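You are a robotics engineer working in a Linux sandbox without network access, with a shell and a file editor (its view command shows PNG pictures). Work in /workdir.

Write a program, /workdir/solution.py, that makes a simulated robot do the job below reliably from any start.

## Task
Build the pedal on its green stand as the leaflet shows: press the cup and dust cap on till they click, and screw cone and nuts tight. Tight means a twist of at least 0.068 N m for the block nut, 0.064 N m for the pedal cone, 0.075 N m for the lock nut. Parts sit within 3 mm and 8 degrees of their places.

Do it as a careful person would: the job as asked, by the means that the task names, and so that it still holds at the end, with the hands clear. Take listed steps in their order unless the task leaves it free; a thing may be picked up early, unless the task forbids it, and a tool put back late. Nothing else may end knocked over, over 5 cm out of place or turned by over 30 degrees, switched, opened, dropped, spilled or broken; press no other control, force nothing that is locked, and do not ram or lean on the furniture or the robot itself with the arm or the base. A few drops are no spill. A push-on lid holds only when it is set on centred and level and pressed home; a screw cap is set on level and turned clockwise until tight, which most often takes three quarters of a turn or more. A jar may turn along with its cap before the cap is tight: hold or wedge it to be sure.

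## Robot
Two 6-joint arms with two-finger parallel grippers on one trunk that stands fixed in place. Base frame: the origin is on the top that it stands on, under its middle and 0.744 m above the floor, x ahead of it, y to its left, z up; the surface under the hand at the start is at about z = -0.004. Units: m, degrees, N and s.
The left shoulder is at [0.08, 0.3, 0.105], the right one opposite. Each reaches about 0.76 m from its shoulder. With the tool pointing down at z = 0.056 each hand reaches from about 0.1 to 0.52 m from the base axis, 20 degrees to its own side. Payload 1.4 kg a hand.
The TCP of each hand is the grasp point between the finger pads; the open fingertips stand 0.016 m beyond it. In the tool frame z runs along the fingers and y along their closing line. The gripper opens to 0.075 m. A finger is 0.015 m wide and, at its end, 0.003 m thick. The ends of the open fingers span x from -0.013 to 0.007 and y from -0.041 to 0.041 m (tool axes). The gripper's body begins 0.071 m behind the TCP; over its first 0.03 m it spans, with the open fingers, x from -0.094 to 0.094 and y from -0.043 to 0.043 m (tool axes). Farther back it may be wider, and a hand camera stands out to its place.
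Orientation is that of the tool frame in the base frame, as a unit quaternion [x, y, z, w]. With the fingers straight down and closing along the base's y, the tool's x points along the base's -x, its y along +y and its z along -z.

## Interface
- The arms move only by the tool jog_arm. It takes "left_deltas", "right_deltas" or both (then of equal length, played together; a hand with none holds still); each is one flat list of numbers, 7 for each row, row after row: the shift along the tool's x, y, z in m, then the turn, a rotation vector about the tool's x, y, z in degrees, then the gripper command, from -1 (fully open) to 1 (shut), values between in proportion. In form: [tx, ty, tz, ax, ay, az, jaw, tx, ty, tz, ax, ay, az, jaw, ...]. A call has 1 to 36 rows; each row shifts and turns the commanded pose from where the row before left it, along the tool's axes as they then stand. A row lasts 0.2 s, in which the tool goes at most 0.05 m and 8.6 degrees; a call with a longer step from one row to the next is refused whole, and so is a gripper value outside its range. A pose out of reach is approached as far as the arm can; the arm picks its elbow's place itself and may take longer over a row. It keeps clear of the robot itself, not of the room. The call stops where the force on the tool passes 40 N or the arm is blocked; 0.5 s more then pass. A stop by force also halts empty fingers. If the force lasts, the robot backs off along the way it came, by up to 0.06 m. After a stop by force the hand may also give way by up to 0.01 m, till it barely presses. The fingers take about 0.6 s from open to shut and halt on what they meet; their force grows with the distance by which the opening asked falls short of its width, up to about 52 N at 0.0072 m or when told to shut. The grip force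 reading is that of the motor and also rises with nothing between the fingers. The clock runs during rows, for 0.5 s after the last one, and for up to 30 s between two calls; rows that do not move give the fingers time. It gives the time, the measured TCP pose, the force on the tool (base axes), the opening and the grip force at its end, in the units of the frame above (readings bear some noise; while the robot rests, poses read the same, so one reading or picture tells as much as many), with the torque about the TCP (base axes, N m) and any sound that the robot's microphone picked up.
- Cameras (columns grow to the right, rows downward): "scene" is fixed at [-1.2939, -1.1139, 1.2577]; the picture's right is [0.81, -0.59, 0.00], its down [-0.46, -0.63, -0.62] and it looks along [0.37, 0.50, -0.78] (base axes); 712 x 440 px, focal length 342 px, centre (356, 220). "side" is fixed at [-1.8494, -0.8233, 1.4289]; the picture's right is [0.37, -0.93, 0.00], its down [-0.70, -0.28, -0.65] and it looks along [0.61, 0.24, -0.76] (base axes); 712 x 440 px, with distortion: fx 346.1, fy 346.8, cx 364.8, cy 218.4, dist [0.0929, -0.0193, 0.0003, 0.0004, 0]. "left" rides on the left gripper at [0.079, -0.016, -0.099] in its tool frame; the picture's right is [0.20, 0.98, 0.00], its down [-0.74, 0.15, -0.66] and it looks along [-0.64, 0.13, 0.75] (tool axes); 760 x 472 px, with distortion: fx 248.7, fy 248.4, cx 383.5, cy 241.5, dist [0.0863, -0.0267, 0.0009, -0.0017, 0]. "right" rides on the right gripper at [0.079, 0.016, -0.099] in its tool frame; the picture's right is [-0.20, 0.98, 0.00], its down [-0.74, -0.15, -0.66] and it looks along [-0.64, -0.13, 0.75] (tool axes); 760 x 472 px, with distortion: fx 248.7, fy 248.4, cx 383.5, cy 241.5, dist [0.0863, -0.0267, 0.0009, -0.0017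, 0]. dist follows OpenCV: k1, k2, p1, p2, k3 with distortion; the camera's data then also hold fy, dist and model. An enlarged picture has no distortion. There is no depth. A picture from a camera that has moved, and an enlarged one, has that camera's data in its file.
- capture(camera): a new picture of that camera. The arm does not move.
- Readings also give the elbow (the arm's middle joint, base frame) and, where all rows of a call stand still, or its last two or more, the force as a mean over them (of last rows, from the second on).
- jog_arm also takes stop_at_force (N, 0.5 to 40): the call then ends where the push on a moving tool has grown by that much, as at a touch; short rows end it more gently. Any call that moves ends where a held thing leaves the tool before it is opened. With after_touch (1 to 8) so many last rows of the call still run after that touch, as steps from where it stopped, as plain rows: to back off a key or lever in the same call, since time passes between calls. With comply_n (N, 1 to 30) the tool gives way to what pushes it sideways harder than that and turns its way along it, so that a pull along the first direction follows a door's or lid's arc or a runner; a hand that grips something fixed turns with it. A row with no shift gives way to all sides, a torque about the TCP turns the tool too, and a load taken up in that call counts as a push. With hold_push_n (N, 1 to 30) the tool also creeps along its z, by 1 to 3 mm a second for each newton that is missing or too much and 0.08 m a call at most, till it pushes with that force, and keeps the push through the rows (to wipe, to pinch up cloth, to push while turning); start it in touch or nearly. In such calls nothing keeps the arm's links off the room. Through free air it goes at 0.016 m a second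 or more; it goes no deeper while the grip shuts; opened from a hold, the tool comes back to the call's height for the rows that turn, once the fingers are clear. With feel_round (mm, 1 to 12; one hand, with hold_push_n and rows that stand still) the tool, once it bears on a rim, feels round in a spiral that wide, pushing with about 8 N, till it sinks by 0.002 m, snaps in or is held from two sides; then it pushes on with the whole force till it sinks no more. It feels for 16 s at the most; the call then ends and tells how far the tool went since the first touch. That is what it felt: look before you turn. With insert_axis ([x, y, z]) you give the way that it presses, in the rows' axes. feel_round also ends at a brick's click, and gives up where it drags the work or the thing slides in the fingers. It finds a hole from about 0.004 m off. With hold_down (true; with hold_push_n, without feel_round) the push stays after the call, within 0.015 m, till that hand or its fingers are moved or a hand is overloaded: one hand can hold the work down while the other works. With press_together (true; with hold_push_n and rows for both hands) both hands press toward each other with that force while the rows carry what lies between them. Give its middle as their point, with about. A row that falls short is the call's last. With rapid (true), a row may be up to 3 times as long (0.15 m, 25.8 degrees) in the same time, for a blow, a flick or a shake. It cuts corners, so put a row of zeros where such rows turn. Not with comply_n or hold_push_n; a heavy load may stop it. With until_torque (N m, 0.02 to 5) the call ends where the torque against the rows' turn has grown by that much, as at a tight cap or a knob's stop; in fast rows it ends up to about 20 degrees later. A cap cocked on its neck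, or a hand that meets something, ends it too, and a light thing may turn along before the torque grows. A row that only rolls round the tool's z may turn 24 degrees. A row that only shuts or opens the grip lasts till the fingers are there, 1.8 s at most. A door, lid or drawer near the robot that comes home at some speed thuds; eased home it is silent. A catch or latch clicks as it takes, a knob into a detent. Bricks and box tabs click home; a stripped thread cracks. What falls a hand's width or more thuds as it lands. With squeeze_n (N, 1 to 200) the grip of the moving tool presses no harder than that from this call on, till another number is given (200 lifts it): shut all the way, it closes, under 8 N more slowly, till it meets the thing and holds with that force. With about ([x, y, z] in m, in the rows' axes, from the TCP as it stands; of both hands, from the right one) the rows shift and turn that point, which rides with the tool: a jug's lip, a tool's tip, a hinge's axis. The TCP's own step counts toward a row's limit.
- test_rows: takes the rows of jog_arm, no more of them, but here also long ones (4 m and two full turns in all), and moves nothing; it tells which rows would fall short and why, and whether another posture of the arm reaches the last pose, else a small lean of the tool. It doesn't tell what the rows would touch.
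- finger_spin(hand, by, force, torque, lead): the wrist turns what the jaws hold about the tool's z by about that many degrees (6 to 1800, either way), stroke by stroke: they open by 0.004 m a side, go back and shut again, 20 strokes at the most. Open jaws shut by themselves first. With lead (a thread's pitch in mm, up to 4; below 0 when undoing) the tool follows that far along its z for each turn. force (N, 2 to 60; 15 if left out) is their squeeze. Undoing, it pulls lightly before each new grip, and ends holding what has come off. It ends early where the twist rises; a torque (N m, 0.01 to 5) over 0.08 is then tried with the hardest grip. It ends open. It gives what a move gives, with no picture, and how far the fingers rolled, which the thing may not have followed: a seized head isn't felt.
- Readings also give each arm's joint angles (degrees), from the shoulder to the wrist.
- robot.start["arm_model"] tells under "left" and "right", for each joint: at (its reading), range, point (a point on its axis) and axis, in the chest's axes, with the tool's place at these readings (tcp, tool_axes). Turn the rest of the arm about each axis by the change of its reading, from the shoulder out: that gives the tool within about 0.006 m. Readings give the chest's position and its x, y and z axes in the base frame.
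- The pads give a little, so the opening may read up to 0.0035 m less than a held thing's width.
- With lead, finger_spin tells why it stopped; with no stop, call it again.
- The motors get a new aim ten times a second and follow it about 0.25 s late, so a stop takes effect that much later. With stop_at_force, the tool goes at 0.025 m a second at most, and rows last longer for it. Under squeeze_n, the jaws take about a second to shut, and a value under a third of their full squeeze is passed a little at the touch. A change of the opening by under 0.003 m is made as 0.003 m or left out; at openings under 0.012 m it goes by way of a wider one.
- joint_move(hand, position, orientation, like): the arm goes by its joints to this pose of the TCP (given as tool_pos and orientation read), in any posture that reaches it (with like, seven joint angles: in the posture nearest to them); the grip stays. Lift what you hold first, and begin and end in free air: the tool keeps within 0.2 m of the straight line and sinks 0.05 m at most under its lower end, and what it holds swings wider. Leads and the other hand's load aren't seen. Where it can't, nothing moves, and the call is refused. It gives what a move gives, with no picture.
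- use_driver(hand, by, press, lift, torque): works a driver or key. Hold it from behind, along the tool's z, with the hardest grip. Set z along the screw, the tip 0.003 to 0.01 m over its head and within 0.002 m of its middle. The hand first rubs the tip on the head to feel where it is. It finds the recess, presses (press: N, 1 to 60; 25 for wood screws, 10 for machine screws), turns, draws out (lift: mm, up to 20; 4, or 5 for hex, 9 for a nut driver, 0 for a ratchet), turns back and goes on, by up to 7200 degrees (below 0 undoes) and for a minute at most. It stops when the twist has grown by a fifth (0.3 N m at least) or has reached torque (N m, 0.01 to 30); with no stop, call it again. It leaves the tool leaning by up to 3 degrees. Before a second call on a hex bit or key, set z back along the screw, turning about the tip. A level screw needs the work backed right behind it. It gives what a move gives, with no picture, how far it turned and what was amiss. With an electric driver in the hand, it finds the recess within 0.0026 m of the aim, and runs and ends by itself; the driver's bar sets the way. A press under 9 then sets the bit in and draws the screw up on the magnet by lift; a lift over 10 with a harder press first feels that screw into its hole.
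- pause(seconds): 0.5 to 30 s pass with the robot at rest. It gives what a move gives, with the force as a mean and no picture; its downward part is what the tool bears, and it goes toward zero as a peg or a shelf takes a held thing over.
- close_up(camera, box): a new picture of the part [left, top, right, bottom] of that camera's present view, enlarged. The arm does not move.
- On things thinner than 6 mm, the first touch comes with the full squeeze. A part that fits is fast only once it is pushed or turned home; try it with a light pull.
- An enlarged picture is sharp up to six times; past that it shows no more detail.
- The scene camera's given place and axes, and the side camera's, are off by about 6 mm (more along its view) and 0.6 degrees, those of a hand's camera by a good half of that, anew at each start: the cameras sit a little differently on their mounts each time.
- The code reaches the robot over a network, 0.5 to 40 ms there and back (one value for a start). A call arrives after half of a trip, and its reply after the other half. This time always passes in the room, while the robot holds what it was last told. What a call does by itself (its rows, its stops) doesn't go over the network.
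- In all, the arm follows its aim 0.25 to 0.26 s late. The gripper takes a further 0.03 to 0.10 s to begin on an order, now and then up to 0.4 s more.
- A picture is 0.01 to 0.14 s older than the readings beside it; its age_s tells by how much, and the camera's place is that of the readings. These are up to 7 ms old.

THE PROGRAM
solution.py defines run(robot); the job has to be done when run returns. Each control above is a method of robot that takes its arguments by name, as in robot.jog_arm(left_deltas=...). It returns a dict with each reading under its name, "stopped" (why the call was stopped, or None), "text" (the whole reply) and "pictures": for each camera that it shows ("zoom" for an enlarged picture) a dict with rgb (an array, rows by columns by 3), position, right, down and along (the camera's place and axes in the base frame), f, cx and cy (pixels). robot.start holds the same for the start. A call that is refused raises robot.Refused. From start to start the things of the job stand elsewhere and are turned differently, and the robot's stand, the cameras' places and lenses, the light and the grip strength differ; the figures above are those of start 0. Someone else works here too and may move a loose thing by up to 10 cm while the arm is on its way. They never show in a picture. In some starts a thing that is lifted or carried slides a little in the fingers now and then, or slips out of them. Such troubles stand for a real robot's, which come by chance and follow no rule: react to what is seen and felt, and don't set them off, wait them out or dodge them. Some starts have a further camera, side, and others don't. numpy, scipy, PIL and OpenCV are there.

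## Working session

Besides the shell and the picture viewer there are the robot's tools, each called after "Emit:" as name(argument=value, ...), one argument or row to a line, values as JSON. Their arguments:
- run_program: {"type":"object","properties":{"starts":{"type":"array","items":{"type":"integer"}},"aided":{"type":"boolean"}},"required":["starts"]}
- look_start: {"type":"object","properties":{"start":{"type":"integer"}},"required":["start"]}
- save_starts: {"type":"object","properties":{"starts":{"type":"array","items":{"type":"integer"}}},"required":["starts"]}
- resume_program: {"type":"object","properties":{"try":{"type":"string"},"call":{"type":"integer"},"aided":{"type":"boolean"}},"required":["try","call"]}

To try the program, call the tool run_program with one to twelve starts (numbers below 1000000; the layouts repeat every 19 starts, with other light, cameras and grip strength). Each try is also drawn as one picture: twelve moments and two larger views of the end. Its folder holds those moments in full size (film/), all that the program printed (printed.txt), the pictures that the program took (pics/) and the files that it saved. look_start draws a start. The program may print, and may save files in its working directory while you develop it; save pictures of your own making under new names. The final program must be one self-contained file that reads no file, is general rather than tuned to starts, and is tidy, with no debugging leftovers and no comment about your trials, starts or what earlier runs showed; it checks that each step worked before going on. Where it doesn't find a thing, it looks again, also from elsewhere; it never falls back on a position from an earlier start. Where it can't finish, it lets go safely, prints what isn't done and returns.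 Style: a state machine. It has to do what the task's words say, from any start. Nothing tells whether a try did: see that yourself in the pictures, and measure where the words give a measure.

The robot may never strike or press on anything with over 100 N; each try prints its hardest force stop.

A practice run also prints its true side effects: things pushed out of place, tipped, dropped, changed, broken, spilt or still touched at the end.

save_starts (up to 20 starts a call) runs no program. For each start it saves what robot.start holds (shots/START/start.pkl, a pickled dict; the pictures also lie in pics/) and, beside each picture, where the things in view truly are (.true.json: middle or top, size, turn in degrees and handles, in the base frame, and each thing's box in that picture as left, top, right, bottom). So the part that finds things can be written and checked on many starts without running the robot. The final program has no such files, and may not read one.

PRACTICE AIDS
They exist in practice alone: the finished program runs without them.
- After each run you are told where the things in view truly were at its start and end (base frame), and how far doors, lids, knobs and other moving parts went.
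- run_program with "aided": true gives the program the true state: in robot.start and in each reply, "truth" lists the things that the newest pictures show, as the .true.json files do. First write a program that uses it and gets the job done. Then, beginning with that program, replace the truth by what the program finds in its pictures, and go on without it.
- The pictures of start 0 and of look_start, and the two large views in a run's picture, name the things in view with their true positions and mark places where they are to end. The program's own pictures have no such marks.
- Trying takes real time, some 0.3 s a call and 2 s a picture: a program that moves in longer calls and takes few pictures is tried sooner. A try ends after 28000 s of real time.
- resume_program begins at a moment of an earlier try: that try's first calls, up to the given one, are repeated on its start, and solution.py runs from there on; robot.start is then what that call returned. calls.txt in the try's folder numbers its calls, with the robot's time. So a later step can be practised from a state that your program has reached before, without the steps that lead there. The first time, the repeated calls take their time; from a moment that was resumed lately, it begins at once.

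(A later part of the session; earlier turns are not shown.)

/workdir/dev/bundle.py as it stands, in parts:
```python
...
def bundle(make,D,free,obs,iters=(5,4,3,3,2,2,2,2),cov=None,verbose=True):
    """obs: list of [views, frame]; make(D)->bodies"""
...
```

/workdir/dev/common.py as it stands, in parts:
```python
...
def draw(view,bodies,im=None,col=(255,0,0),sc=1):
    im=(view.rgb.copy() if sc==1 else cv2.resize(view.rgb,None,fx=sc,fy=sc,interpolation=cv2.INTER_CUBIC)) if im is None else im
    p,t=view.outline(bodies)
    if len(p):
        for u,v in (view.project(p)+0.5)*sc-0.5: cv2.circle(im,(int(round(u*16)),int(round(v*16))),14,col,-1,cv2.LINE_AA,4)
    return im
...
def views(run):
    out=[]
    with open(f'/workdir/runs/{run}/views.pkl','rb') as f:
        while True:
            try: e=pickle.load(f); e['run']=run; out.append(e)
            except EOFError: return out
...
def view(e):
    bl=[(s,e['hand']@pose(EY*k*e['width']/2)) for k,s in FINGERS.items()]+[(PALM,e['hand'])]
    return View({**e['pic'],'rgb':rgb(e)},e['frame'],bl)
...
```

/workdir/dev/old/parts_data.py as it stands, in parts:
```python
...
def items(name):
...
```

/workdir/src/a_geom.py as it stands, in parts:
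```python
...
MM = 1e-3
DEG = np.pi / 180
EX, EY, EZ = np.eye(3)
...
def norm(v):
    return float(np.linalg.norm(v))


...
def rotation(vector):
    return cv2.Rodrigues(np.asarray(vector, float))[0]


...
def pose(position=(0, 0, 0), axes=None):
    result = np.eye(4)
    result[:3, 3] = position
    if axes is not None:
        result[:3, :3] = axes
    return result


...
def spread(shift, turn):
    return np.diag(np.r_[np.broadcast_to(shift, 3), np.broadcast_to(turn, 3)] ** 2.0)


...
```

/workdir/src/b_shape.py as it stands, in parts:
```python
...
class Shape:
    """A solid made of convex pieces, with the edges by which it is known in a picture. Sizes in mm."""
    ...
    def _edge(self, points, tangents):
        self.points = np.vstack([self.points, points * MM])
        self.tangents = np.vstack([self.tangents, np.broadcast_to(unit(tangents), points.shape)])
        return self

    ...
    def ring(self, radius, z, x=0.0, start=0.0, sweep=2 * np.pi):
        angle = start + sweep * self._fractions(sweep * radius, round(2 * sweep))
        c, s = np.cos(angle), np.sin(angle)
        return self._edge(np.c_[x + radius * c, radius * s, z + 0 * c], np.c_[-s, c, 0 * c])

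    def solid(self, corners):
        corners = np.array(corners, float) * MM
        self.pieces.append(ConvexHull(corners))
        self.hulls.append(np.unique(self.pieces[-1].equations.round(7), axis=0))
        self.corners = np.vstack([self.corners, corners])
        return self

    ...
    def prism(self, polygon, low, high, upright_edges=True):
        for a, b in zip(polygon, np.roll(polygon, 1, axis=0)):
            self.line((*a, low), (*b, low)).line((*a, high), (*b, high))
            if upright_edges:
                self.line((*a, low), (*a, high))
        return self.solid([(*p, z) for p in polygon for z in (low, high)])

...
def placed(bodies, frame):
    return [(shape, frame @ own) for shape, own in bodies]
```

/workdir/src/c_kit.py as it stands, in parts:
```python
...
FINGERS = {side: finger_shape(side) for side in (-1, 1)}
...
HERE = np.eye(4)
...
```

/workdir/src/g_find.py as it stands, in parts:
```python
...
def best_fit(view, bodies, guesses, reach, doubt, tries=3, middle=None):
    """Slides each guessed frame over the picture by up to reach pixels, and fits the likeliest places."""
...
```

```bash
cd /workdir/dev && ls && cat rec.py short.py common.py ed.py tr.py ov.py
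```

```text
an2.pkl
build.py
bundle.py
cl.py
common.py
ed.py
en.py
exp20.py
fake.py
go
lg
mont.py
old
ov.py
plans.py
rec.py
sc
short.py
show.py
sim.py
st
standfits.pkl
t1.pkl
t20.py
t8.py
top.py
tr.py
why.py
import pickle,time,os,traceback
np.set_printoptions(precision=2,suppress=True,linewidth=170)
JOB=[None]; COUNT=[0]
class Stop(BaseException): pass
def _wrap():
    look=Arm.look
    def logged(self,points=None,*a,**k):
        v=look(self,points,*a,**k); c=JOB[0].cell; v.n=self.robot.pics-1
        e=dict(n=v.n,side=self.side,frame=v.frame,hand=self.hand,width=self.width,angles=self.angles,clock=self.reply['clock'],pic=dict(f=v.focal[0],fy=v.focal[1],cx=v.centre[0]+.5,cy=v.centre[1]+.5,dist=v.dist),truth=self.robot.truth,call=self.robot.calls,arms=[(a.hand,a.width,a.mount,a.real.chain(a.angles)[1]) for a in c.arms],parts=[(p.kind.name,None if p.frame is None else p.place,bool(p.holder)) for p in c.parts])
        with open('views.pkl','ab') as f: pickle.dump(e,f)
        return v
    Arm.look=logged
_wrap()
class Spy:
    def __init__(s,robot): s.r=robot; s.start=robot.start; s.Refused=robot.Refused; s.truth=robot.start.get('truth'); s.calls=s.pics=0; s.clock=0; s.t0=time.time()
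    def __getattr__(s,n):
        def call(**k):
            if time.time()-s.t0>globals().get('WALL_LIMIT',9000) or s.clock>globals().get('SIM_LIMIT',1e9): raise Stop
            r=getattr(s.r,n)(**k); s.calls+=1; s.pics+=n in('capture','close_up'); s.clock=r.get('clock',s.clock)
            if r.get('pictures'): s.truth=r.get('truth')
            odd={k:v for k,v in r.items() if k in('heard','stopped') and v}
            if odd: trace('  !!',s.calls,n,odd)
            return r
        return call
def note(*a): r=JOB[0].cell.arms[0].robot; trace('[%d %.0fs %.0fw %.0fc p%d]'%(r.calls,r.clock,time.time()-r.t0,time.process_time(),r.pics),*a)
def watch(job,state,trouble=None):
    if trouble is not None:
        note('SETBACK',state.name,repr(trouble))
        if not isinstance(trouble,Setback): trace(traceback.format_exc())
    else:
        if state is State.DECIDE: checkpoint(job)
        note('==',state.name,job.steps[0].kind.name if job.steps else '')
class _P(pickle.Pickler):
    def persistent_id(s,o):
        if isinstance(o,Spy): return 'robot'
        if isinstance(o,Step): return 'STEPS[%d]'%STEPS.index(o)
        if isinstance(o,Band): return repr(o)
        if isinstance(o,State): return 'State.'+o.name
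        if isinstance(o,(Shape,Kind)):
            for k,v in globals().items():
                if v is o and k.isupper(): return k
        if isinstance(o,type) and globals().get(o.__name__) is o and o.__module__==Arm.__module__: return o.__name__
def checkpoint(job):
    c=job.cell; keep=c._hands,c.postures,job.planner.postures; c._hands={}; c.postures=job.planner.postures=None
    for a in c.arms: a.reply={k:v for k,v in a.reply.items() if k not in('pictures','truth')}; a.lens={**a.lens,'rgb':np.zeros((472,760,0))}
    with open('ck%d.pkl'%c.arms[0].robot.calls,'wb') as f: _P(f).dump(job)
    c._hands,c.postures,job.planner.postures=keep
def unpack(data,robot):
    import io
    class U(pickle.Unpickler):
        def persistent_load(s,k): return robot if k=='robot' else eval(k)
    job=U(io.BytesIO(data)).load(); r=np.random.default_rng(0)
    job.cell.postures=r.uniform(*Cell.POSTURE_RANGE,(12000,6))*DEG; job.planner.postures=r.uniform(*Planner.MEETING_RANGE,(15000,6))*DEG
    return job
def tweak(job,robot): pass
def run(robot):
    import base64,zlib
    robot=Spy(robot)
    if 'CK' in globals(): job=unpack(zlib.decompress(base64.b64decode(CK)),robot); job.first=State.DECIDE; robot.calls=CKCALL
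    else: job=Job(robot)
    JOB[0]=job; job.troubles=Exception; tweak(job,robot)
    try: job.run()
    except Stop: note('TIME UP'); print('dev limit at',job.steps[0].kind.name)
    note('END')
def tweak(job,robot):
    job.steps=[s for s in STEPS if s.kind not in (CONE,LOCK_NUT)]
    object.__setattr__(STEPS[9],'seat',145)
    parity=int(abs(robot.start['left_tool_pos'][0])*1e4)%2
    screw,twist,press,check,nxt=Fixer.screw,Fixer.twist,Fixer.press,Job.check,Job.next_step
    N=[0]
    stroke=Fixer.stroke
    def stroke2(self,*a):
        N[0]+=1; t=stroke(self,*a)
        if N[0]>1: t[-1]=9
        return t
    def screw2(self,part):
        if N[0]: return
        try: screw(self,part)
        except Setback as e:
            if 'get tight' not in str(e): raise
    def press2(self,part):
        if part.kind is CAP:
            side=(parity+self.cell.setbacks)%2; note('cap press side' if side else 'cap press top')
            object.__setattr__(part.step,'hold',Band(26,ALL_ROUND,8,None) if side else Band(0,ALL_ROUND,27,None))
        press(self,part)
    def check2(self): return State.NEXT_STEP if self.part.kind is WASHER else check(self)
    def next2(self):
        keep=self.part.frame; r=nxt(self)
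        if self.part.kind is NUT: self.part.frame=keep
        return r
    Fixer.stroke,Fixer.screw,Fixer.press,Job.check,Job.next_step=stroke2,screw2,press2,check2,next2
    Job.PATIENCE=6
import sys,pickle,time; sys.path.insert(0,'/workdir/src')
import glob,os; exec("from %s import *"%os.path.basename(sorted(glob.glob("/workdir/src/[a-z]_*.py"))[-1])[:-3])
from show import mont
np.set_printoptions(precision=2,suppress=True,linewidth=170)
def camframe(p):
    R=Rotation.from_matrix(np.c_[p['right'],p['down'],p['along']]).as_matrix(); return pose(p['position'],R)
def draw(view,bodies,im=None,col=(255,0,0),sc=1):
    im=(view.rgb.copy() if sc==1 else cv2.resize(view.rgb,None,fx=sc,fy=sc,interpolation=cv2.INTER_CUBIC)) if im is None else im
    p,t=view.outline(bodies)
    if len(p):
        for u,v in (view.project(p)+0.5)*sc-0.5: cv2.circle(im,(int(round(u*16)),int(round(v*16))),14,col,-1,cv2.LINE_AA,4)
    return im
def truthpose(t):
    return pose([*t['centre'][:2],t['foot_top_z'][0]],rotation(EZ*t['yaw']*DEG))
def views(run):
    out=[]
    with open(f'/workdir/runs/{run}/views.pkl','rb') as f:
        while True:
            try: e=pickle.load(f); e['run']=run; out.append(e)
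            except EOFError: return out
_PICS={}
def rgb(e):
    f='/workdir/runs/%s/v%04d.png'%(e['run'],e['n'])
    if not os.path.exists(f):
        if e['run'] not in _PICS: _PICS[e['run']]=sorted((x for x in glob.glob('/workdir/runs/%s/pics/*g'%e['run']) if not os.path.basename(x).startswith('000_')),key=lambda x:int(os.path.basename(x).split('.')[0].split('_')[0]))
        f=_PICS[e['run']][e['n']]
    return np.ascontiguousarray(cv2.imread(f)[:,:,::-1])
def view(e):
    bl=[(s,e['hand']@pose(EY*k*e['width']/2)) for k,s in FINGERS.items()]+[(PALM,e['hand'])]
    return View({**e['pic'],'rgb':rgb(e)},e['frame'],bl)
def crop(im,c,r,size=240):
    M=np.array([[size/2/r,0,size/2-c[0]*size/2/r],[0,size/2/r,size/2-c[1]*size/2/r]]); return cv2.warpAffine(im,M,(size,size),flags=cv2.INTER_CUBIC)
def sub(f,a,b,n=1):
    f='/workdir/'+(f if '/' in f else 'src/'+f+'.py'); s=open(f).read(); assert a in s,(f,a); open(f,'w').write(s.replace(a,b) if n==0 else s.replace(a,b,n))
def cut(f,a,b,new):
    """replace from the start of a up to (not including) b; b=None: to the end"""
    f='/workdir/'+(f if '/' in f else 'src/'+f+'.py'); s=open(f).read(); i=s.index(a); j=len(s) if b is None else s.index(b,i+1); open(f,'w').write(s[:i]+new+s[j:])
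"""tr.py RUN from to name [-a]: log lines between two views, with the truth (stand frame) of the named thing nearest the estimate"""
import sys,re,pickle,numpy as np
run,a,b,name=sys.argv[1],int(sys.argv[2]),int(sys.argv[3]),sys.argv[4]
f=open(f'/workdir/runs/{run}/views.pkl','rb'); V={}; S=None
try:
    while 1:
        e=pickle.load(f); S=next((t for t in e['truth'] or [] if t['name']=='pedal stand'),S); e['S']=S; V[e['n']]=e
except EOFError: pass
def truth(e):
    S=e['S']; y=np.radians(S['yaw']); R=np.array([[np.cos(y),np.sin(y),0],[-np.sin(y),np.cos(y),0],[0,0,1]]); o=np.array([*S['centre'][:2],S['foot_top_z'][0]])
    T=[(R@(np.array(t['centre'])-o)*1e3,t) for t in e['truth'] if name in t['name'] and 'board' not in t['name']]
    if not T: return ''
    p,t=min(T,key=lambda x:np.linalg.norm(x[0]-e['hand'][:3,3]*1e3)) if not any(h for _,_,h in e['parts']) else max(T,key=lambda x:x[0][2])
    return ' T(%.0f %.0f foot %.0f tilt %d yaw %d)'%(*p[:2],(t['foot_top_z'][0]-o[2])*1e3,t.get('tilt',0),(t['yaw']-S['yaw']+180)%360-180)
n=-1; sc=''
for l in open(f'/workdir/runs/{run}/log.txt'):
    m=re.match(r' +(pedal|part|slid\?|patch|peg|again|sight) +(\d+) (\w)',l); k=re.search(r' p(\d+)\]',l)
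    if m: n=int(m[2])
    if k: n=int(k[1])
    if not a<=n<=b or 'crept' in l: continue
    l=re.sub(r'in hand.*','',l.rstrip()); l=re.sub(r'(\d\.\d)\d+(?![\d/])',r'\1',l) if not re.search('grasp|hold|shut|turned|push',l) else re.sub(r'(\d\.\d{4})\d+',r'\1',l); l=re.sub(r' +',' ',l).replace('[ ','[').replace(' ]',']')
    if m and m[1] in('pedal','part','slid?') and '-a' not in sys.argv:
        if m[1]!='pedal': sc+=' %s%s%s:%s'%(m[2],m[3],'?'*(m[1]!='part'),l.split()[3].split('/')[0][1:])
        continue
    if l.startswith(' at'): print(sc+l+truth(V[n]) if n in V else sc+l); sc=''
    else: print(sc+('\n' if sc else '')+l+(truth(V[n]) if m and n in V else '')); sc=''
"""overlay: ov.py run n n [run n ..] [-raw] [-cCOLS] [-sSCALE]"""
from common import *
KINDS={s.kind.name:s.kind for s in STEPS}
def overlay(e,raw=False,hands=True):
    v=view(e); im=v.rgb.copy()
    if '-g' in sys.argv: im=(255*(im/255.)**.5).astype(np.uint8)
    if raw: return im
    im=draw(v,[(STAND,HERE)],im,(0,255,255))
    for name,F,held in e['parts']:
        if F is not None: im=draw(v,[(KINDS[name].shape,F)],im,(255,0,0) if held else (255,0,255))
    if hands:
        v.blockers=[]
        for hand,w,mount,pts in e['arms']:
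            im=draw(v,[(s,hand@pose(EY*k*w/2)) for k,s in FINGERS.items()],im,(255,255,0))
    return im
if __name__=='__main__':
    a=sys.argv[1:]; raw='-raw' in a; cols=2; sc=1; ims=[]
    for x in a:
        if x.startswith('-c'): cols=int(x[2:])
        if x.startswith('-s'): sc=float(x[2:])
    for x in a:
        if x[0]=='-': continue
        if not x.isdigit(): run=x; V={e['n']:e for e in views(x)}; continue
        n=int(x); n=min(k for k in V if k>=n)
        im=np.ascontiguousarray(overlay(V[n],raw)[::-1,::-1]); im=cv2.resize(im,(int(760*sc),int(472*sc)),interpolation=cv2.INTER_AREA); cv2.putText(im,'%s %d %s'%(run.split('start')[-1],n,V[n]['side'][0]),(4,16),0,.55,(255,60,60),2); ims.append(im)
    while len(ims)%cols: ims.append(0*ims[0])
    cv2.imwrite('/workdir/pics/m.png',np.vstack([np.hstack(ims[i:i+cols]) for i in range(0,len(ims),cols)])[:,:,::-1])
```

```bash
cd /workdir/dev && cat bundle.py | head -80; cat st; cat go; ls ../runs | tail -40; df -h /workdir | tail -1
```

```text
from common import *
def bundle(make,D,free,obs,iters=(5,4,3,3,2,2,2,2),cov=None,verbose=True):
    """obs: list of [views, frame]; make(D)->bodies"""
    D=dict(D)
    for reach in iters:
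        B0=make(D); Bs=[]
        for k in free:
            Bs.append([(e,make({**D,k:D[k]+e})) for e in(0.003,-0.003)])
        H=np.eye(len(free))*1.0; g=np.zeros(len(free)); keep=[]; sc=[]
        def alle(B,eye):
            E=[s.edges(apply(inverse(f),eye)) for s,f in B]
            return np.vstack([apply(f,e[0]) for e,(s,f) in zip(E,B)]),np.vstack([e[1]@f[:3,:3].T for e,(s,f) in zip(E,B)])
        for views,F in obs:
            JA=[];JB=[];O=[];W=[]
            for v in views:
                B=B0(v) if callable(B0) else B0
                eye=apply(inverse(F),v.eye); P,T=alle(B,eye)
                m=np.ones(len(P),bool)
                for s,f in B: m&=~s.hides(apply(inverse(f),P),apply(inverse(f),eye),-0.08*MM)
                Pw=apply(F,P)
                for s,f in v.blockers: m&=~s.hides(apply(inverse(f),Pw),apply(inverse(f),v.eye),0.5*MM)
                m&=v.inside(v.project(Pw))
                if m.sum()<5: continue
                Pw=Pw[m]; px,n=v.trace(Pw,T[m]@F[:3,:3].T); off,cl=v.nearest_edges(px,n,reach)
                pull=np.stack([((v.project(Pw+1e-5*a)-px)*n).sum(1)*1e5 for a in np.eye(3)],1)
                cols=[]
                for alt in Bs:
                    for e,B2 in alt:
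                        P2=alle(B2(v) if callable(B2) else B2,eye)[0]
                        if len(P2)==len(P): cols.append((((P2-P)[m]@F[:3,:3].T)*pull).sum(1)/e); break
                    else: cols.append(np.zeros(m.sum()))
                JA.append(np.c_[pull,np.cross(Pw-F[:3,3],pull)]); JB.append(np.array(cols).T); O.append(off); W.append(cl**2/(1+(off/(0.5*reach))**2)**2)
                sc.append(np.mean(cl*np.exp(-.5*(off/1.5)**2)))
            if not JA: keep.append(None); continue
            A=np.vstack(JA);Bm=np.vstack(JB);o=np.concatenate(O);w=np.concatenate(W)
            AA=np.linalg.inv(A.T@(A*w[:,None])+(np.eye(6)*10 if cov is None else np.linalg.inv(cov))); AB=A.T@(Bm*w[:,None]); Ao=A.T@(w*o)
            H+=Bm.T@(Bm*w[:,None])-AB.T@AA@AB; g+=Bm.T@(w*o)-AB.T@AA@Ao; keep.append((AA,AB,Ao))
        d=np.linalg.solve(H,g)
        for k,x in zip(free,d): D[k]+=x
        for o,kk in zip(obs,keep):
            if kk: o[1]=nudged(o[1],kk[0]@(kk[2]-kk[1]@d))
    if verbose: print('score %.3f'%np.mean(sc),' '.join('%s=%.2f'%(k,D[k]) for k in free))
    return D
#!/usr/bin/env python3
"""st RUN..: one line per step: states with their durations, setbacks, sounds"""
import sys,re,glob
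for pat in sys.argv[1:]:
  for d in sorted(glob.glob('/workdir/runs/'+pat)):
    print('#',d.split('/')[-1]); out='';t0=None;seen=set();L=open(d+'/log.txt').read().split('\n');last=''
    for i,l in enumerate(L):
        m=re.match(r'\[(\d+) (\d+)s (\d+)w (\d+)c p(\d+)\] (.*)',l)
        if m:
            t=int(m[2]); w=m[6]; last=l.split(']')[0]+']'
            if t0 is not None: out+='%d'%(t-t0); t0=None
            if w.startswith('== NEXT'): print(w[13:],out,last); out=''
            elif w.startswith('== DECIDE'): pass
            elif w.startswith('=='): out+=' '+w.split()[1].lower()[:5]; t0=t
            else: out+=' <%s p%s>'%(re.sub(r"SETBACK \w+ |Setback\(|\)$|'",'',w)[:75],m[5])
        elif l.startswith('  !!'): out+='!'+('snap' if 'snap' in l else 'thud' if 'thud' in l else 'left' if 'left the tool' in l else l[5:70])+' '
        elif l.startswith('SIM'): out+='{%s}'%l[4:22]
        elif re.match(r'[\w.]*(Error|error|Refused|StopIt)',l) and l not in seen: seen.add(l); print('\n'.join(x[:170] for x in L[i-7:i+1] if '^^' not in x))
    print(out[:600],last)
#!/bin/bash
# go SECONDS "N seed trouble" "N seed trouble": two stand-in runs
export OMP_NUM_THREADS=1 OPENBLAS_NUM_THREADS=1; cd /workdir/dev; T=$1; shift
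for a in "$@"; do n=${a%% *}; timeout $T python3 sim.py $a > /tmp/s$n.txt 2>&1 & done; wait
for a in "$@"; do n=${a%% *}; ./st sim$n; tail -1 /tmp/s$n.txt | sed 's/np.float64//g' | cut -c1-500; done
006_start2
006_start22
006_start7
007_start2
007_start7
008_start0
008_start15
008_start4
008_start8
009_start11
009_start15
009_start6
009_start8
010_start18
010_start4
011_start18
012_start18
013_start18
014_start18
015_start18
016_start18
017_start18
018_start18
019_start0
019_start1
019_start10
019_start11
019_start14
019_start15
019_start16
019_start2
019_start4
019_start5
019_start6
019_start7
020_start0
sim11
sim15
sim18
sim2
/dev/vda        252G  5.8G   76G   8% /
```

```bash
cd /workdir/dev && ./st '019_start1' '019_start10' | cut -c1-260; python3 tr.py 019_start10 80 175 block | grep -v patch | cut -c1-200 | head -90
```

```text
# 019_start1
barrel  set_u156 find58 pick34 put_o44 check0 [169 292s 438w 55c p78]
tread block  pick38 put_o57 check2 pick!thud 14 <the tread block is not where it was p119> recov4 pick54 put_o43 check0 pick54 put_o60 check0 [457 618s 1005w 106c p173]
 find1004 <the tread block is nowhere to be seen p347> recov9 find574 <TIME UP p416> <END p416> [931 2205s 2993w 561c p416]
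# 019_start10
barrel  set_u154 find51 pick39 put_o43 check0 [166 287s 456w 53c p73]
tread block  pick28 put_o43 check0 [220 358s 587w 62c p93]
tread block  pick48 put_o56 check0 [313 462s 746w 74c p121]
end plate  pick46 put_o0 regri53 put_o69 check0 [442 630s 1048w 105c p162]
block nut  pick47 put_o32 check0 fix88 [557 797s 1358w 124c p195]
block nut  pick37 put_o31 check0 fix12 [617 877s 1483w 138c p223]
cup  pick46 put_o50 check0 fix!snap 41 [735 1014s 1707w 155c p255]
ball cage  pick55 put_o55 check11 [845 1135s 1881w 172c p286]
washer  pick33 put_o63 check0 [935 1231s 2080w 190c p319]
dust cap  pick45 put_o51 check0 fix0 <cap press top p349>!snap  [1057 1380s 2326w 209c p355]
 finis15 <END p355> [1066 1395s 2336w 209c p355]
 80r:.59 81l:.51 82r:.55 at [-26.5 2.8 152.5] lean [-0.1 -0.8] yaw 0.9  T(-26 2 foot 152 tilt 1 yaw -92)
 83l:.48 84r:.55 at [-25.7 0.8 149.5] lean [-0.4 -0.2] yaw 1.4  T(-27 1 foot 149 tilt 0 yaw -91)
 85l:.47 86r:.55 at [-25.7 0.8 149.5] lean [-0.4 -0.3] yaw 1.4  T(-27 1 foot 149 tilt 0 yaw -91)
 entering
 87l:.52 88r:.57 at [-25.6 -0.8 142.3] lean [-0.5 0.3] yaw 1.4  T(-26 -0 foot 141 tilt 1 yaw -91)
 entered True
 89l:.60 90r:.69 at [-26.1 -0.7 66.8] lean [0.0 0.0] yaw 0.9  T(-26 -1 foot 67 tilt 0 yaw -93)
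[218 358s 584w 62c p91] == CHECK tread block
 released
 91l:.53 92r:.56 at [-25.5 -0.4 56.7] lean [0.0 -0.0] yaw -0.9  T(-26 -0 foot 56 tilt 0 yaw -93)
[220 358s 587w 62c p93] == NEXT_STEP tread block
[220 358s 587w 62c p93] == DECIDE tread block
[220 358s 587w 62c p93] == PICK tread block
 93l:.54 94l:.50 95l:.51 96l:.52 97l:.52 98l:.52
 grasp left [-0.63 -0.6 1.61 0.83 -0.59 0.83] width 0.022 0.023 33.3
 99l:.52
 hold True 0.022 [43.52 -1.14 74.11] [-0.57 0.01 -0.82]
[257 406s 641w 67c p100] == PUT_ON tread block
 100l:.60
 hold True 0.022 [43.52 -1.11 74.04] [-0.57 0.01 -0.82]
 101l:.49 102r:.39 at [27.8 -5.5 172.2] lean [-0.1 0.1] yaw 0.1  T(28 -6 foot 171 tilt 1 yaw 87)
 103l:.44 104r:.41 at [28.4 4.2 153.8] lean [-0.1 -1.7] yaw 0.2  T(28 3 foot 153 tilt 2 yaw 86)
 105l:.43 106r:.41 at [26.8 4.5 153.8] lean [0.6 -1.9] yaw -0.6  T(27 3 foot 153 tilt 3 yaw 85)
 107l:.48 108r:.41 at [26.4 1.3 151.0] lean [0.6 -1.0] yaw -1.5  T(27 1 foot 150 tilt 1 yaw 85)
 109l:.45 110r:.41 at [26.6 1.4 151.1] lean [0.7 -1.0] yaw -1.6  T(27 1 foot 150 tilt 1 yaw 85)
 111l:.45 112r:.37 at [26.0 1.3 151.2] lean [1. -1.0] yaw -2.1  T(26 1 foot 150 tilt 2 yaw 84)
 113l:.46 114r:.42 at [26.2 1.4 151.2] lean [0.8 -1.0] yaw -1.9  T(26 1 foot 150 tilt 1 yaw 85)
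 entering
 115l:.49 116r:.40 at [25.8 -1.3 143.8] lean [1.0 -0.1] yaw -2.0  T(26 -1 foot 142 tilt 1 yaw 85)
 entered True
 117l:.54 118r:.38 at [26.2 -0.5 67.0] lean [0.3 -0.0] yaw 0.0  T(26 0 foot 67 tilt 0 yaw 87)
[311 462s 744w 73c p119] == CHECK tread block
 released
 119l:.56 120r:.41 at [26.1 -0.2 56.1] lean [0.1 -0.5] yaw -0.2  T(25 -0 foot 56 tilt 0 yaw 87)
[313 462s 746w 74c p121] == NEXT_STEP tread block
[313 462s 746w 74c p121] == DECIDE end plate
[313 462s 746w 74c p121] == PICK end plate
 121l:.90 122l:.86 123l:.84 124l:.84 125l:.85
 grasp left [0.21 0.43 0.23 -0.03 0.42 -1.03] width 0.0172 0.0184 14.8
 126l:.74
 hold True 0.0172 [-21.02 0.09 11.12] [0.04 0. -1.]
[338 508s 813w 86c p127] == PUT_ON end plate
[338 508s 813w 86c p127] == REGRIP end plate
 127l:.68
 hold True 0.0172 [-21.11 0.08 11.49] [0.04 0. -1.]
 128r:.66 129r:.68 130r:.62 131r:.63 132r:.60 133r:.62
 grasp right [1.36 0.08 -0.73 -0.5 -2.24 -0.76] width 0.0168 0.0184 15.0
 134r:.65
 hold True 0.0168 [-10.97 0.29 25.43] [-0.64 0. -0.77]
[374 561s 907w 95c p135] == PUT_ON end plate
 135r:.70
 hold True 0.0168 [-10.77 0.23 25.12] [-0.64 0.01 -0.77]
 137r:.67 136l:.69 at [4.1 0.6 180.8] lean [-0.6 0.3] yaw -0.8  T(-26 -0 foot 56 tilt 0 yaw -93)
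 139r:.68 138l:.71 at [-1.9 -0.3 168.7] lean [0.0 0.2] yaw -0.4  T(-26 -0 foot 56 tilt 0 yaw -93)
 141r:.64 140l:.73 at [-1.6 -1.2 171.1] lean [0.1 -0.1] yaw 0.6  T(-26 -0 foot 56 tilt 0 yaw -93)
 143r:.67 142l:.74 at [-3.7 -0.4 172.4] lean [0.6 -0.0] yaw 0.1  T(-26 -0 foot 56 tilt 0 yaw -93)
 145r:.67 144l:.75 at [-2.6 1.2 171.3] lean [0.3 -0.4] yaw -0.2  T(-26 -0 foot 56 tilt 0 yaw -93)
 147r:.66 146l:.76 at [-1.1 0.1 167.5] lean [-0.0 -0.1] yaw 0.1  T(-26 -0 foot 56 tilt 0 yaw -93)
 entering
 149r:.72 148l:.77 at [3.2 -0.2 158.4] lean [-1.3 -0.0] yaw 0.1  T(-26 -0 foot 56 tilt 0 yaw -93)
 entering
 151r:.72 150l:.74 at [1.8 -0.1 159.3] lean [-0.9 -0.0] yaw 0.1  T(-26 -0 foot 56 tilt 0 yaw -93)
 entered True
 153r:.67 152l:.75 at [-1.3 0.1 150.5] lean [0.1 -0.2] yaw 0.1  T(-26 -0 foot 56 tilt 0 yaw -93)
 entering
 155r:.66 154l:.76 at [0.8 -0.0 146.0] lean [-0.5 -0.3] yaw 0.0  T(-26 -0 foot 56 tilt 0 yaw -93)
 entering
 157r:.70 156l:.76 at [0.6 0.0 141.7] lean [-0.3 -0.3] yaw 0.0  T(-26 -0 foot 56 tilt 0 yaw -93)
 entered True
 159r:.67 158l:.72 at [-0.4 -0.5 141.2] lean [-0.0 0.1] yaw 0.0  T(-26 -0 foot 56 tilt 0 yaw -93)
[440 630s 1046w 104c p160] == CHECK end plate
 released
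 160l:.80 161r:.80 at [0.0 0.1 135.9] lean [0.0 -0.1] yaw 1.2  T(26 0 foot 56 tilt 0 yaw 86)
[442 630s 1048w 105c p162] == NEXT_STEP end plate
[442 630s 1048w 105c p162] == DECIDE block nut
[442 630s 1048w 105c p162] == PICK block nut
 162l:.84 163l:.75 164l:.76 165l:.76 166l:.77
 grasp left [0.38 0.19 0.45 0.3 -0.23 -0.94] width 0.0092 0.01 33.7
 167l:.79
 hold True 0.0092 [5.27 -0. 16.24] [-0.57 0.01 -0.82]
[471 677s 1104w 110c p168] == PUT_ON block nut
 168l:.87
 hold True 0.0092 [5.31 -0.04 16.21] [-0.58 0.01 -0.81]
 169l:.83 170r:.70 at [-26.4 2.2 171.9] lean [0.3 1.4] yaw -75.8  T(-27 1 foot 172 tilt 0 yaw -74)
 171l:.85 172r:.59 at [-24.5 5.1 155.1] lean [-0.8 -1.1] yaw -74.1  T(-25 4 foot 155 tilt 3 yaw -72)
 173l:.84 174r:.71 at [-26.4 5.7 156.4] lean [0.5 -1.7] yaw -76.2  T(-27 4 foot 157 tilt 3 yaw -74)
 175l:.84 at [-27.2 1.2 150.4] lean [0.2 -0.2] yaw -75.2  T(-27 0 foot 151 tilt 1 yaw -73)
```

```bash
cd /workdir/dev && python3 ov.py 019_start1 91 019_start10 93 100 116 119 120 -raw -g -c2 -s1
```

```text
(no output)
```

View /workdir/pics/m.png

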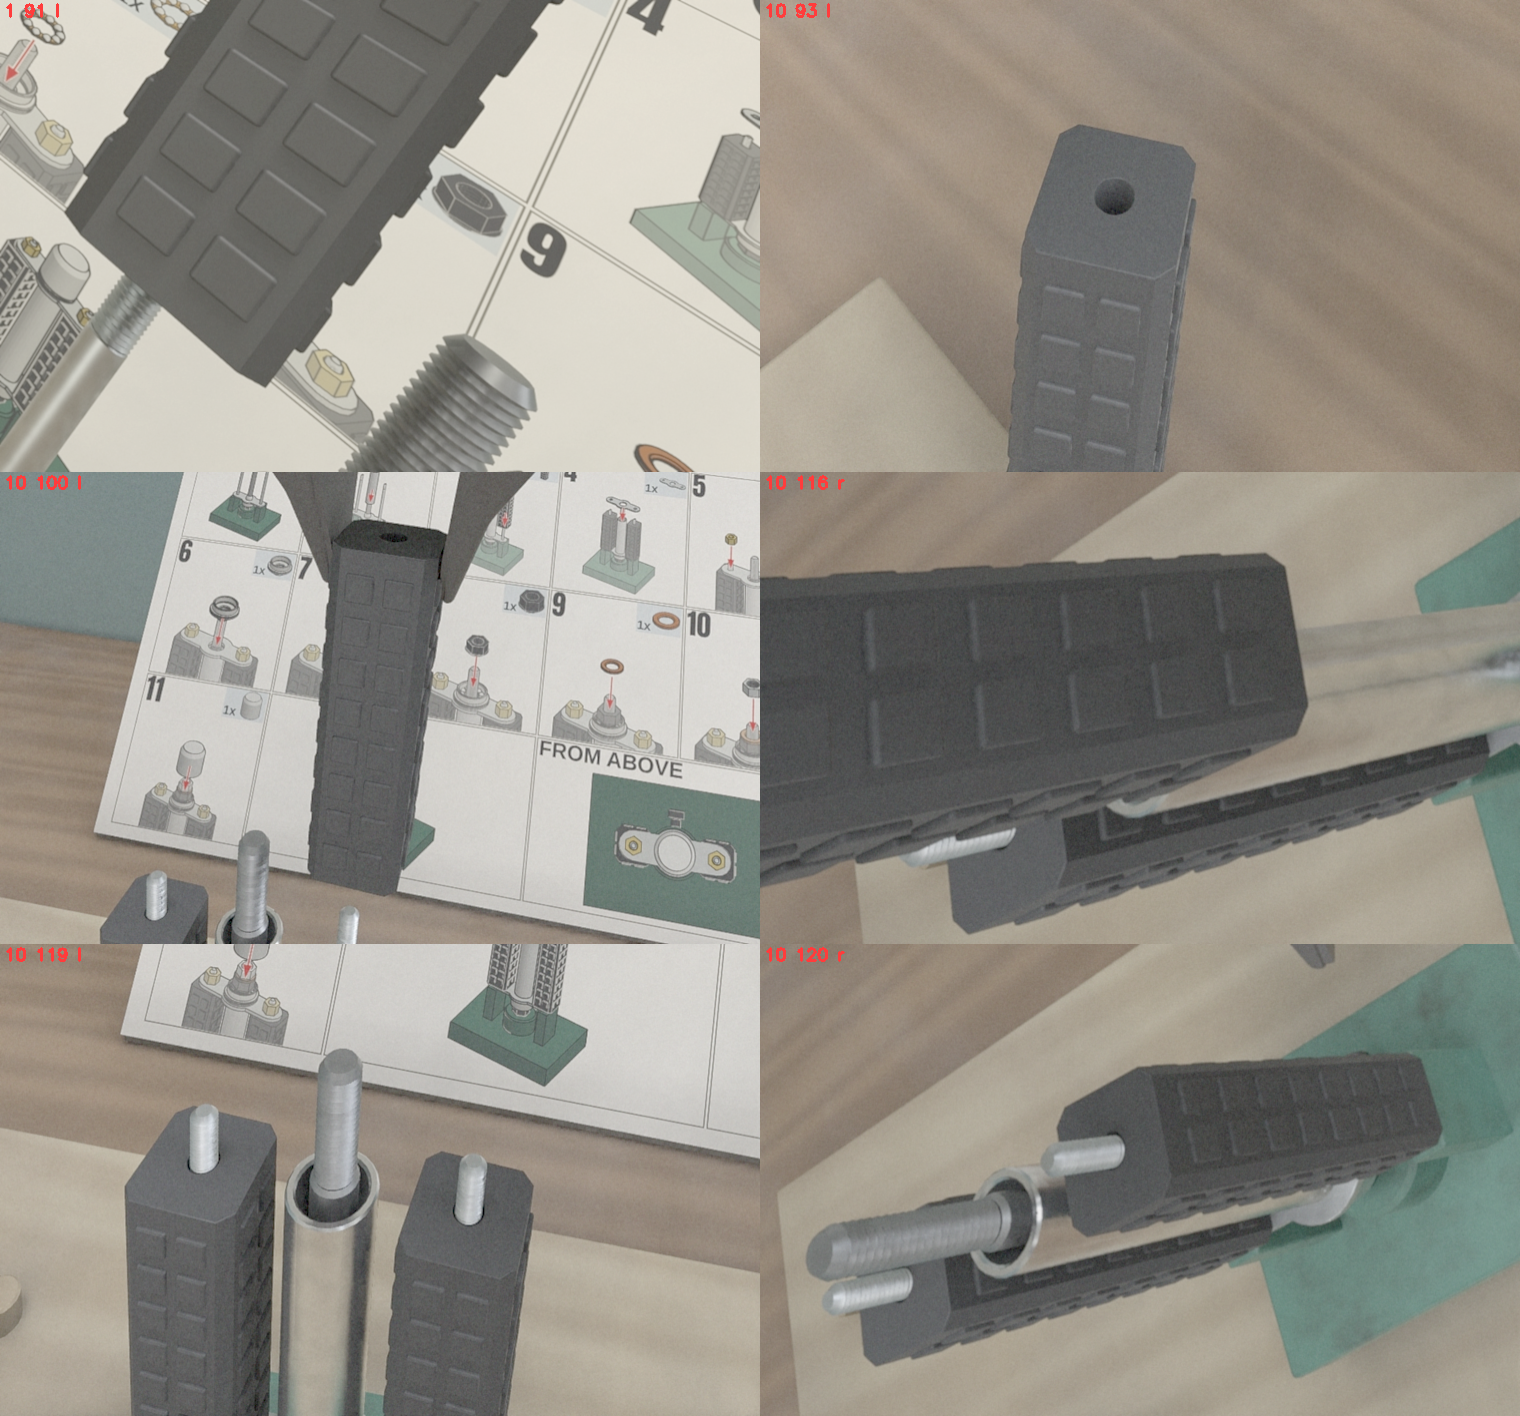

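```bash
cd /workdir/dev && sed -i 's/v.nearest_edges(px,n,reach)/v.nearest_edges(px,n,reach,1.5)/' bundle.py && cat > b21.py <<'E'
from bundle import *
def make(D):
    w,c,h=D['w'],D['c'],D['h']
    corners=[(rotation(EZ*k*np.pi/2)@(w,y,0))[:2] for k in range(4) for y in (-c,c)]
    s=Shape(1.5).prism(corners,0,D['H']).ring(D['r'],0).ring(D['r'],D['H'])
    for k in range(4):
        R=rotation(EZ*k*np.pi/2)
        for side in(-1,1):
            for i in range(7):
                z=D['H']/2+(i-3)*D['p']; L=D['L']/2
                q=[R@(h,side*y,z+dz) for y,dz in((D['a'],-L),(D['b'],-L),(D['b'],L),(D['a'],L))]
                for u,v in zip(q,np.roll(q,1,0)):
                    s._edge(u+np.array([.2,.4,.6,.8])[:,None]*(v-u),v-u)
            s.solid([R@(x,side*y,D['H']/2+z) for x in(w-1,h) for y in(D['a'],D['b']) for z in(-3*D['p']-L,3*D['p']+L)])
    return [(s,HERE)]
D=dict(w=11.1,c=9.0,h=11.9,H=80,r=2.86,p=10.3,L=6.5,a=1.5,b=7.7)
def frames(run,ns):
    V={e['n']:e for e in views(run)}; out=[]
    for n in ns:
        e=V[n]; v=view(e); v.faint=0.006
        F=max([F for nm,F,h in e['parts'] if 'tread' in nm and F is not None],key=lambda F:-np.linalg.norm(F[:3,3]+F[:3,2]*.06-e['hand'][:3,3]) if not any(h for _,_,h in e['parts']) else F[2,3])
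        for hand,w,mount,pts in e['arms']: v.blockers+=[(s,hand@pose(EY*k*w/2)) for k,s in FINGERS.items()]
        f=best_fit(v,make(D),[F],30,lambda f:spread(3*MM,2*DEG)); print(n,'%.2f'%f.score,end='; ')
        out.append([[v],f.frame])
    return out
if __name__=='__main__':
    for run,ns in(('019_start10',[73,74,76,78,80,82,86,90,93,94,96,100,104,116]),('019_start1',[78,79,81,83,84,85,87,89,91,93]),('019_start2',range(90,110,2))):
        obs=frames(run,ns)
        D2=bundle(make,D,['w','c','h','r','p','L','a','b'],obs,iters=(8,6,5,4,3,3,3,3),cov=spread(5*MM,3*DEG))
        ims=[draw(o[0][0],placed(make(D2),o[1]),(255*(o[0][0].rgb/255.)**.5).astype(np.uint8))[::-1,::-1] for o in obs[-6:]]
        cv2.imwrite(f'/workdir/pics/b_{run}.png',np.vstack([np.hstack(ims[i:i+2]) for i in(0,2,4)])[:,:,::-1])
E
time python3 b21.py
```

```text
73 0.67; 74 0.60; 76 0.56; Traceback (most recent call last):
  File "/workdir/dev/b21.py", line 28, in <module>
    obs=frames(run,ns)
  File "/workdir/dev/b21.py", line 20, in frames
    e=V[n]; v=view(e); v.faint=0.006
      ~^^^
KeyError: 78

real	0m0.982s
user	0m1.056s
sys	0m0.084s
```

```bash
cd /workdir/dev && sed -i 's/e=V\[n\]; v=view(e)/e=V.get(n) or V[n+1]; v=view(e)/' b21.py && time python3 b21.py
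```

```text
73 0.67; 74 0.60; 76 0.56; 78 0.66; 80 0.38; 82 0.57; 86 0.55; 90 0.60; 93 0.60; 94 0.49; 96 0.58; 100 0.60; 104 0.49; 116 0.49; score 0.550 w=11.29 c=8.81 h=12.00 r=2.96 p=10.36 L=6.56 a=1.46 b=7.52
78 0.84; 79 0.59; 81 0.54; 83 0.51; 84 0.51; 85 0.50; 87 0.53; 89 0.51; 91 0.49; 93 0.51; score 0.607 w=11.29 c=8.95 h=12.02 r=4.20 p=10.40 L=6.69 a=1.39 b=7.41
90 0.54; 92 0.45; 94 0.46; 96 0.48; 98 0.44; 100 0.45; 102 0.51; 104 0.44; 106 0.45; Traceback (most recent call last):
  File "/workdir/dev/b21.py", line 28, in <module>
    obs=frames(run,ns)
  File "/workdir/dev/b21.py", line 20, in frames
    e=V.get(n) or V[n+1]; v=view(e); v.faint=0.006
                  ~^^^^^
KeyError: 109

real	0m9.341s
user	0m9.257s
sys	0m0.232s
```

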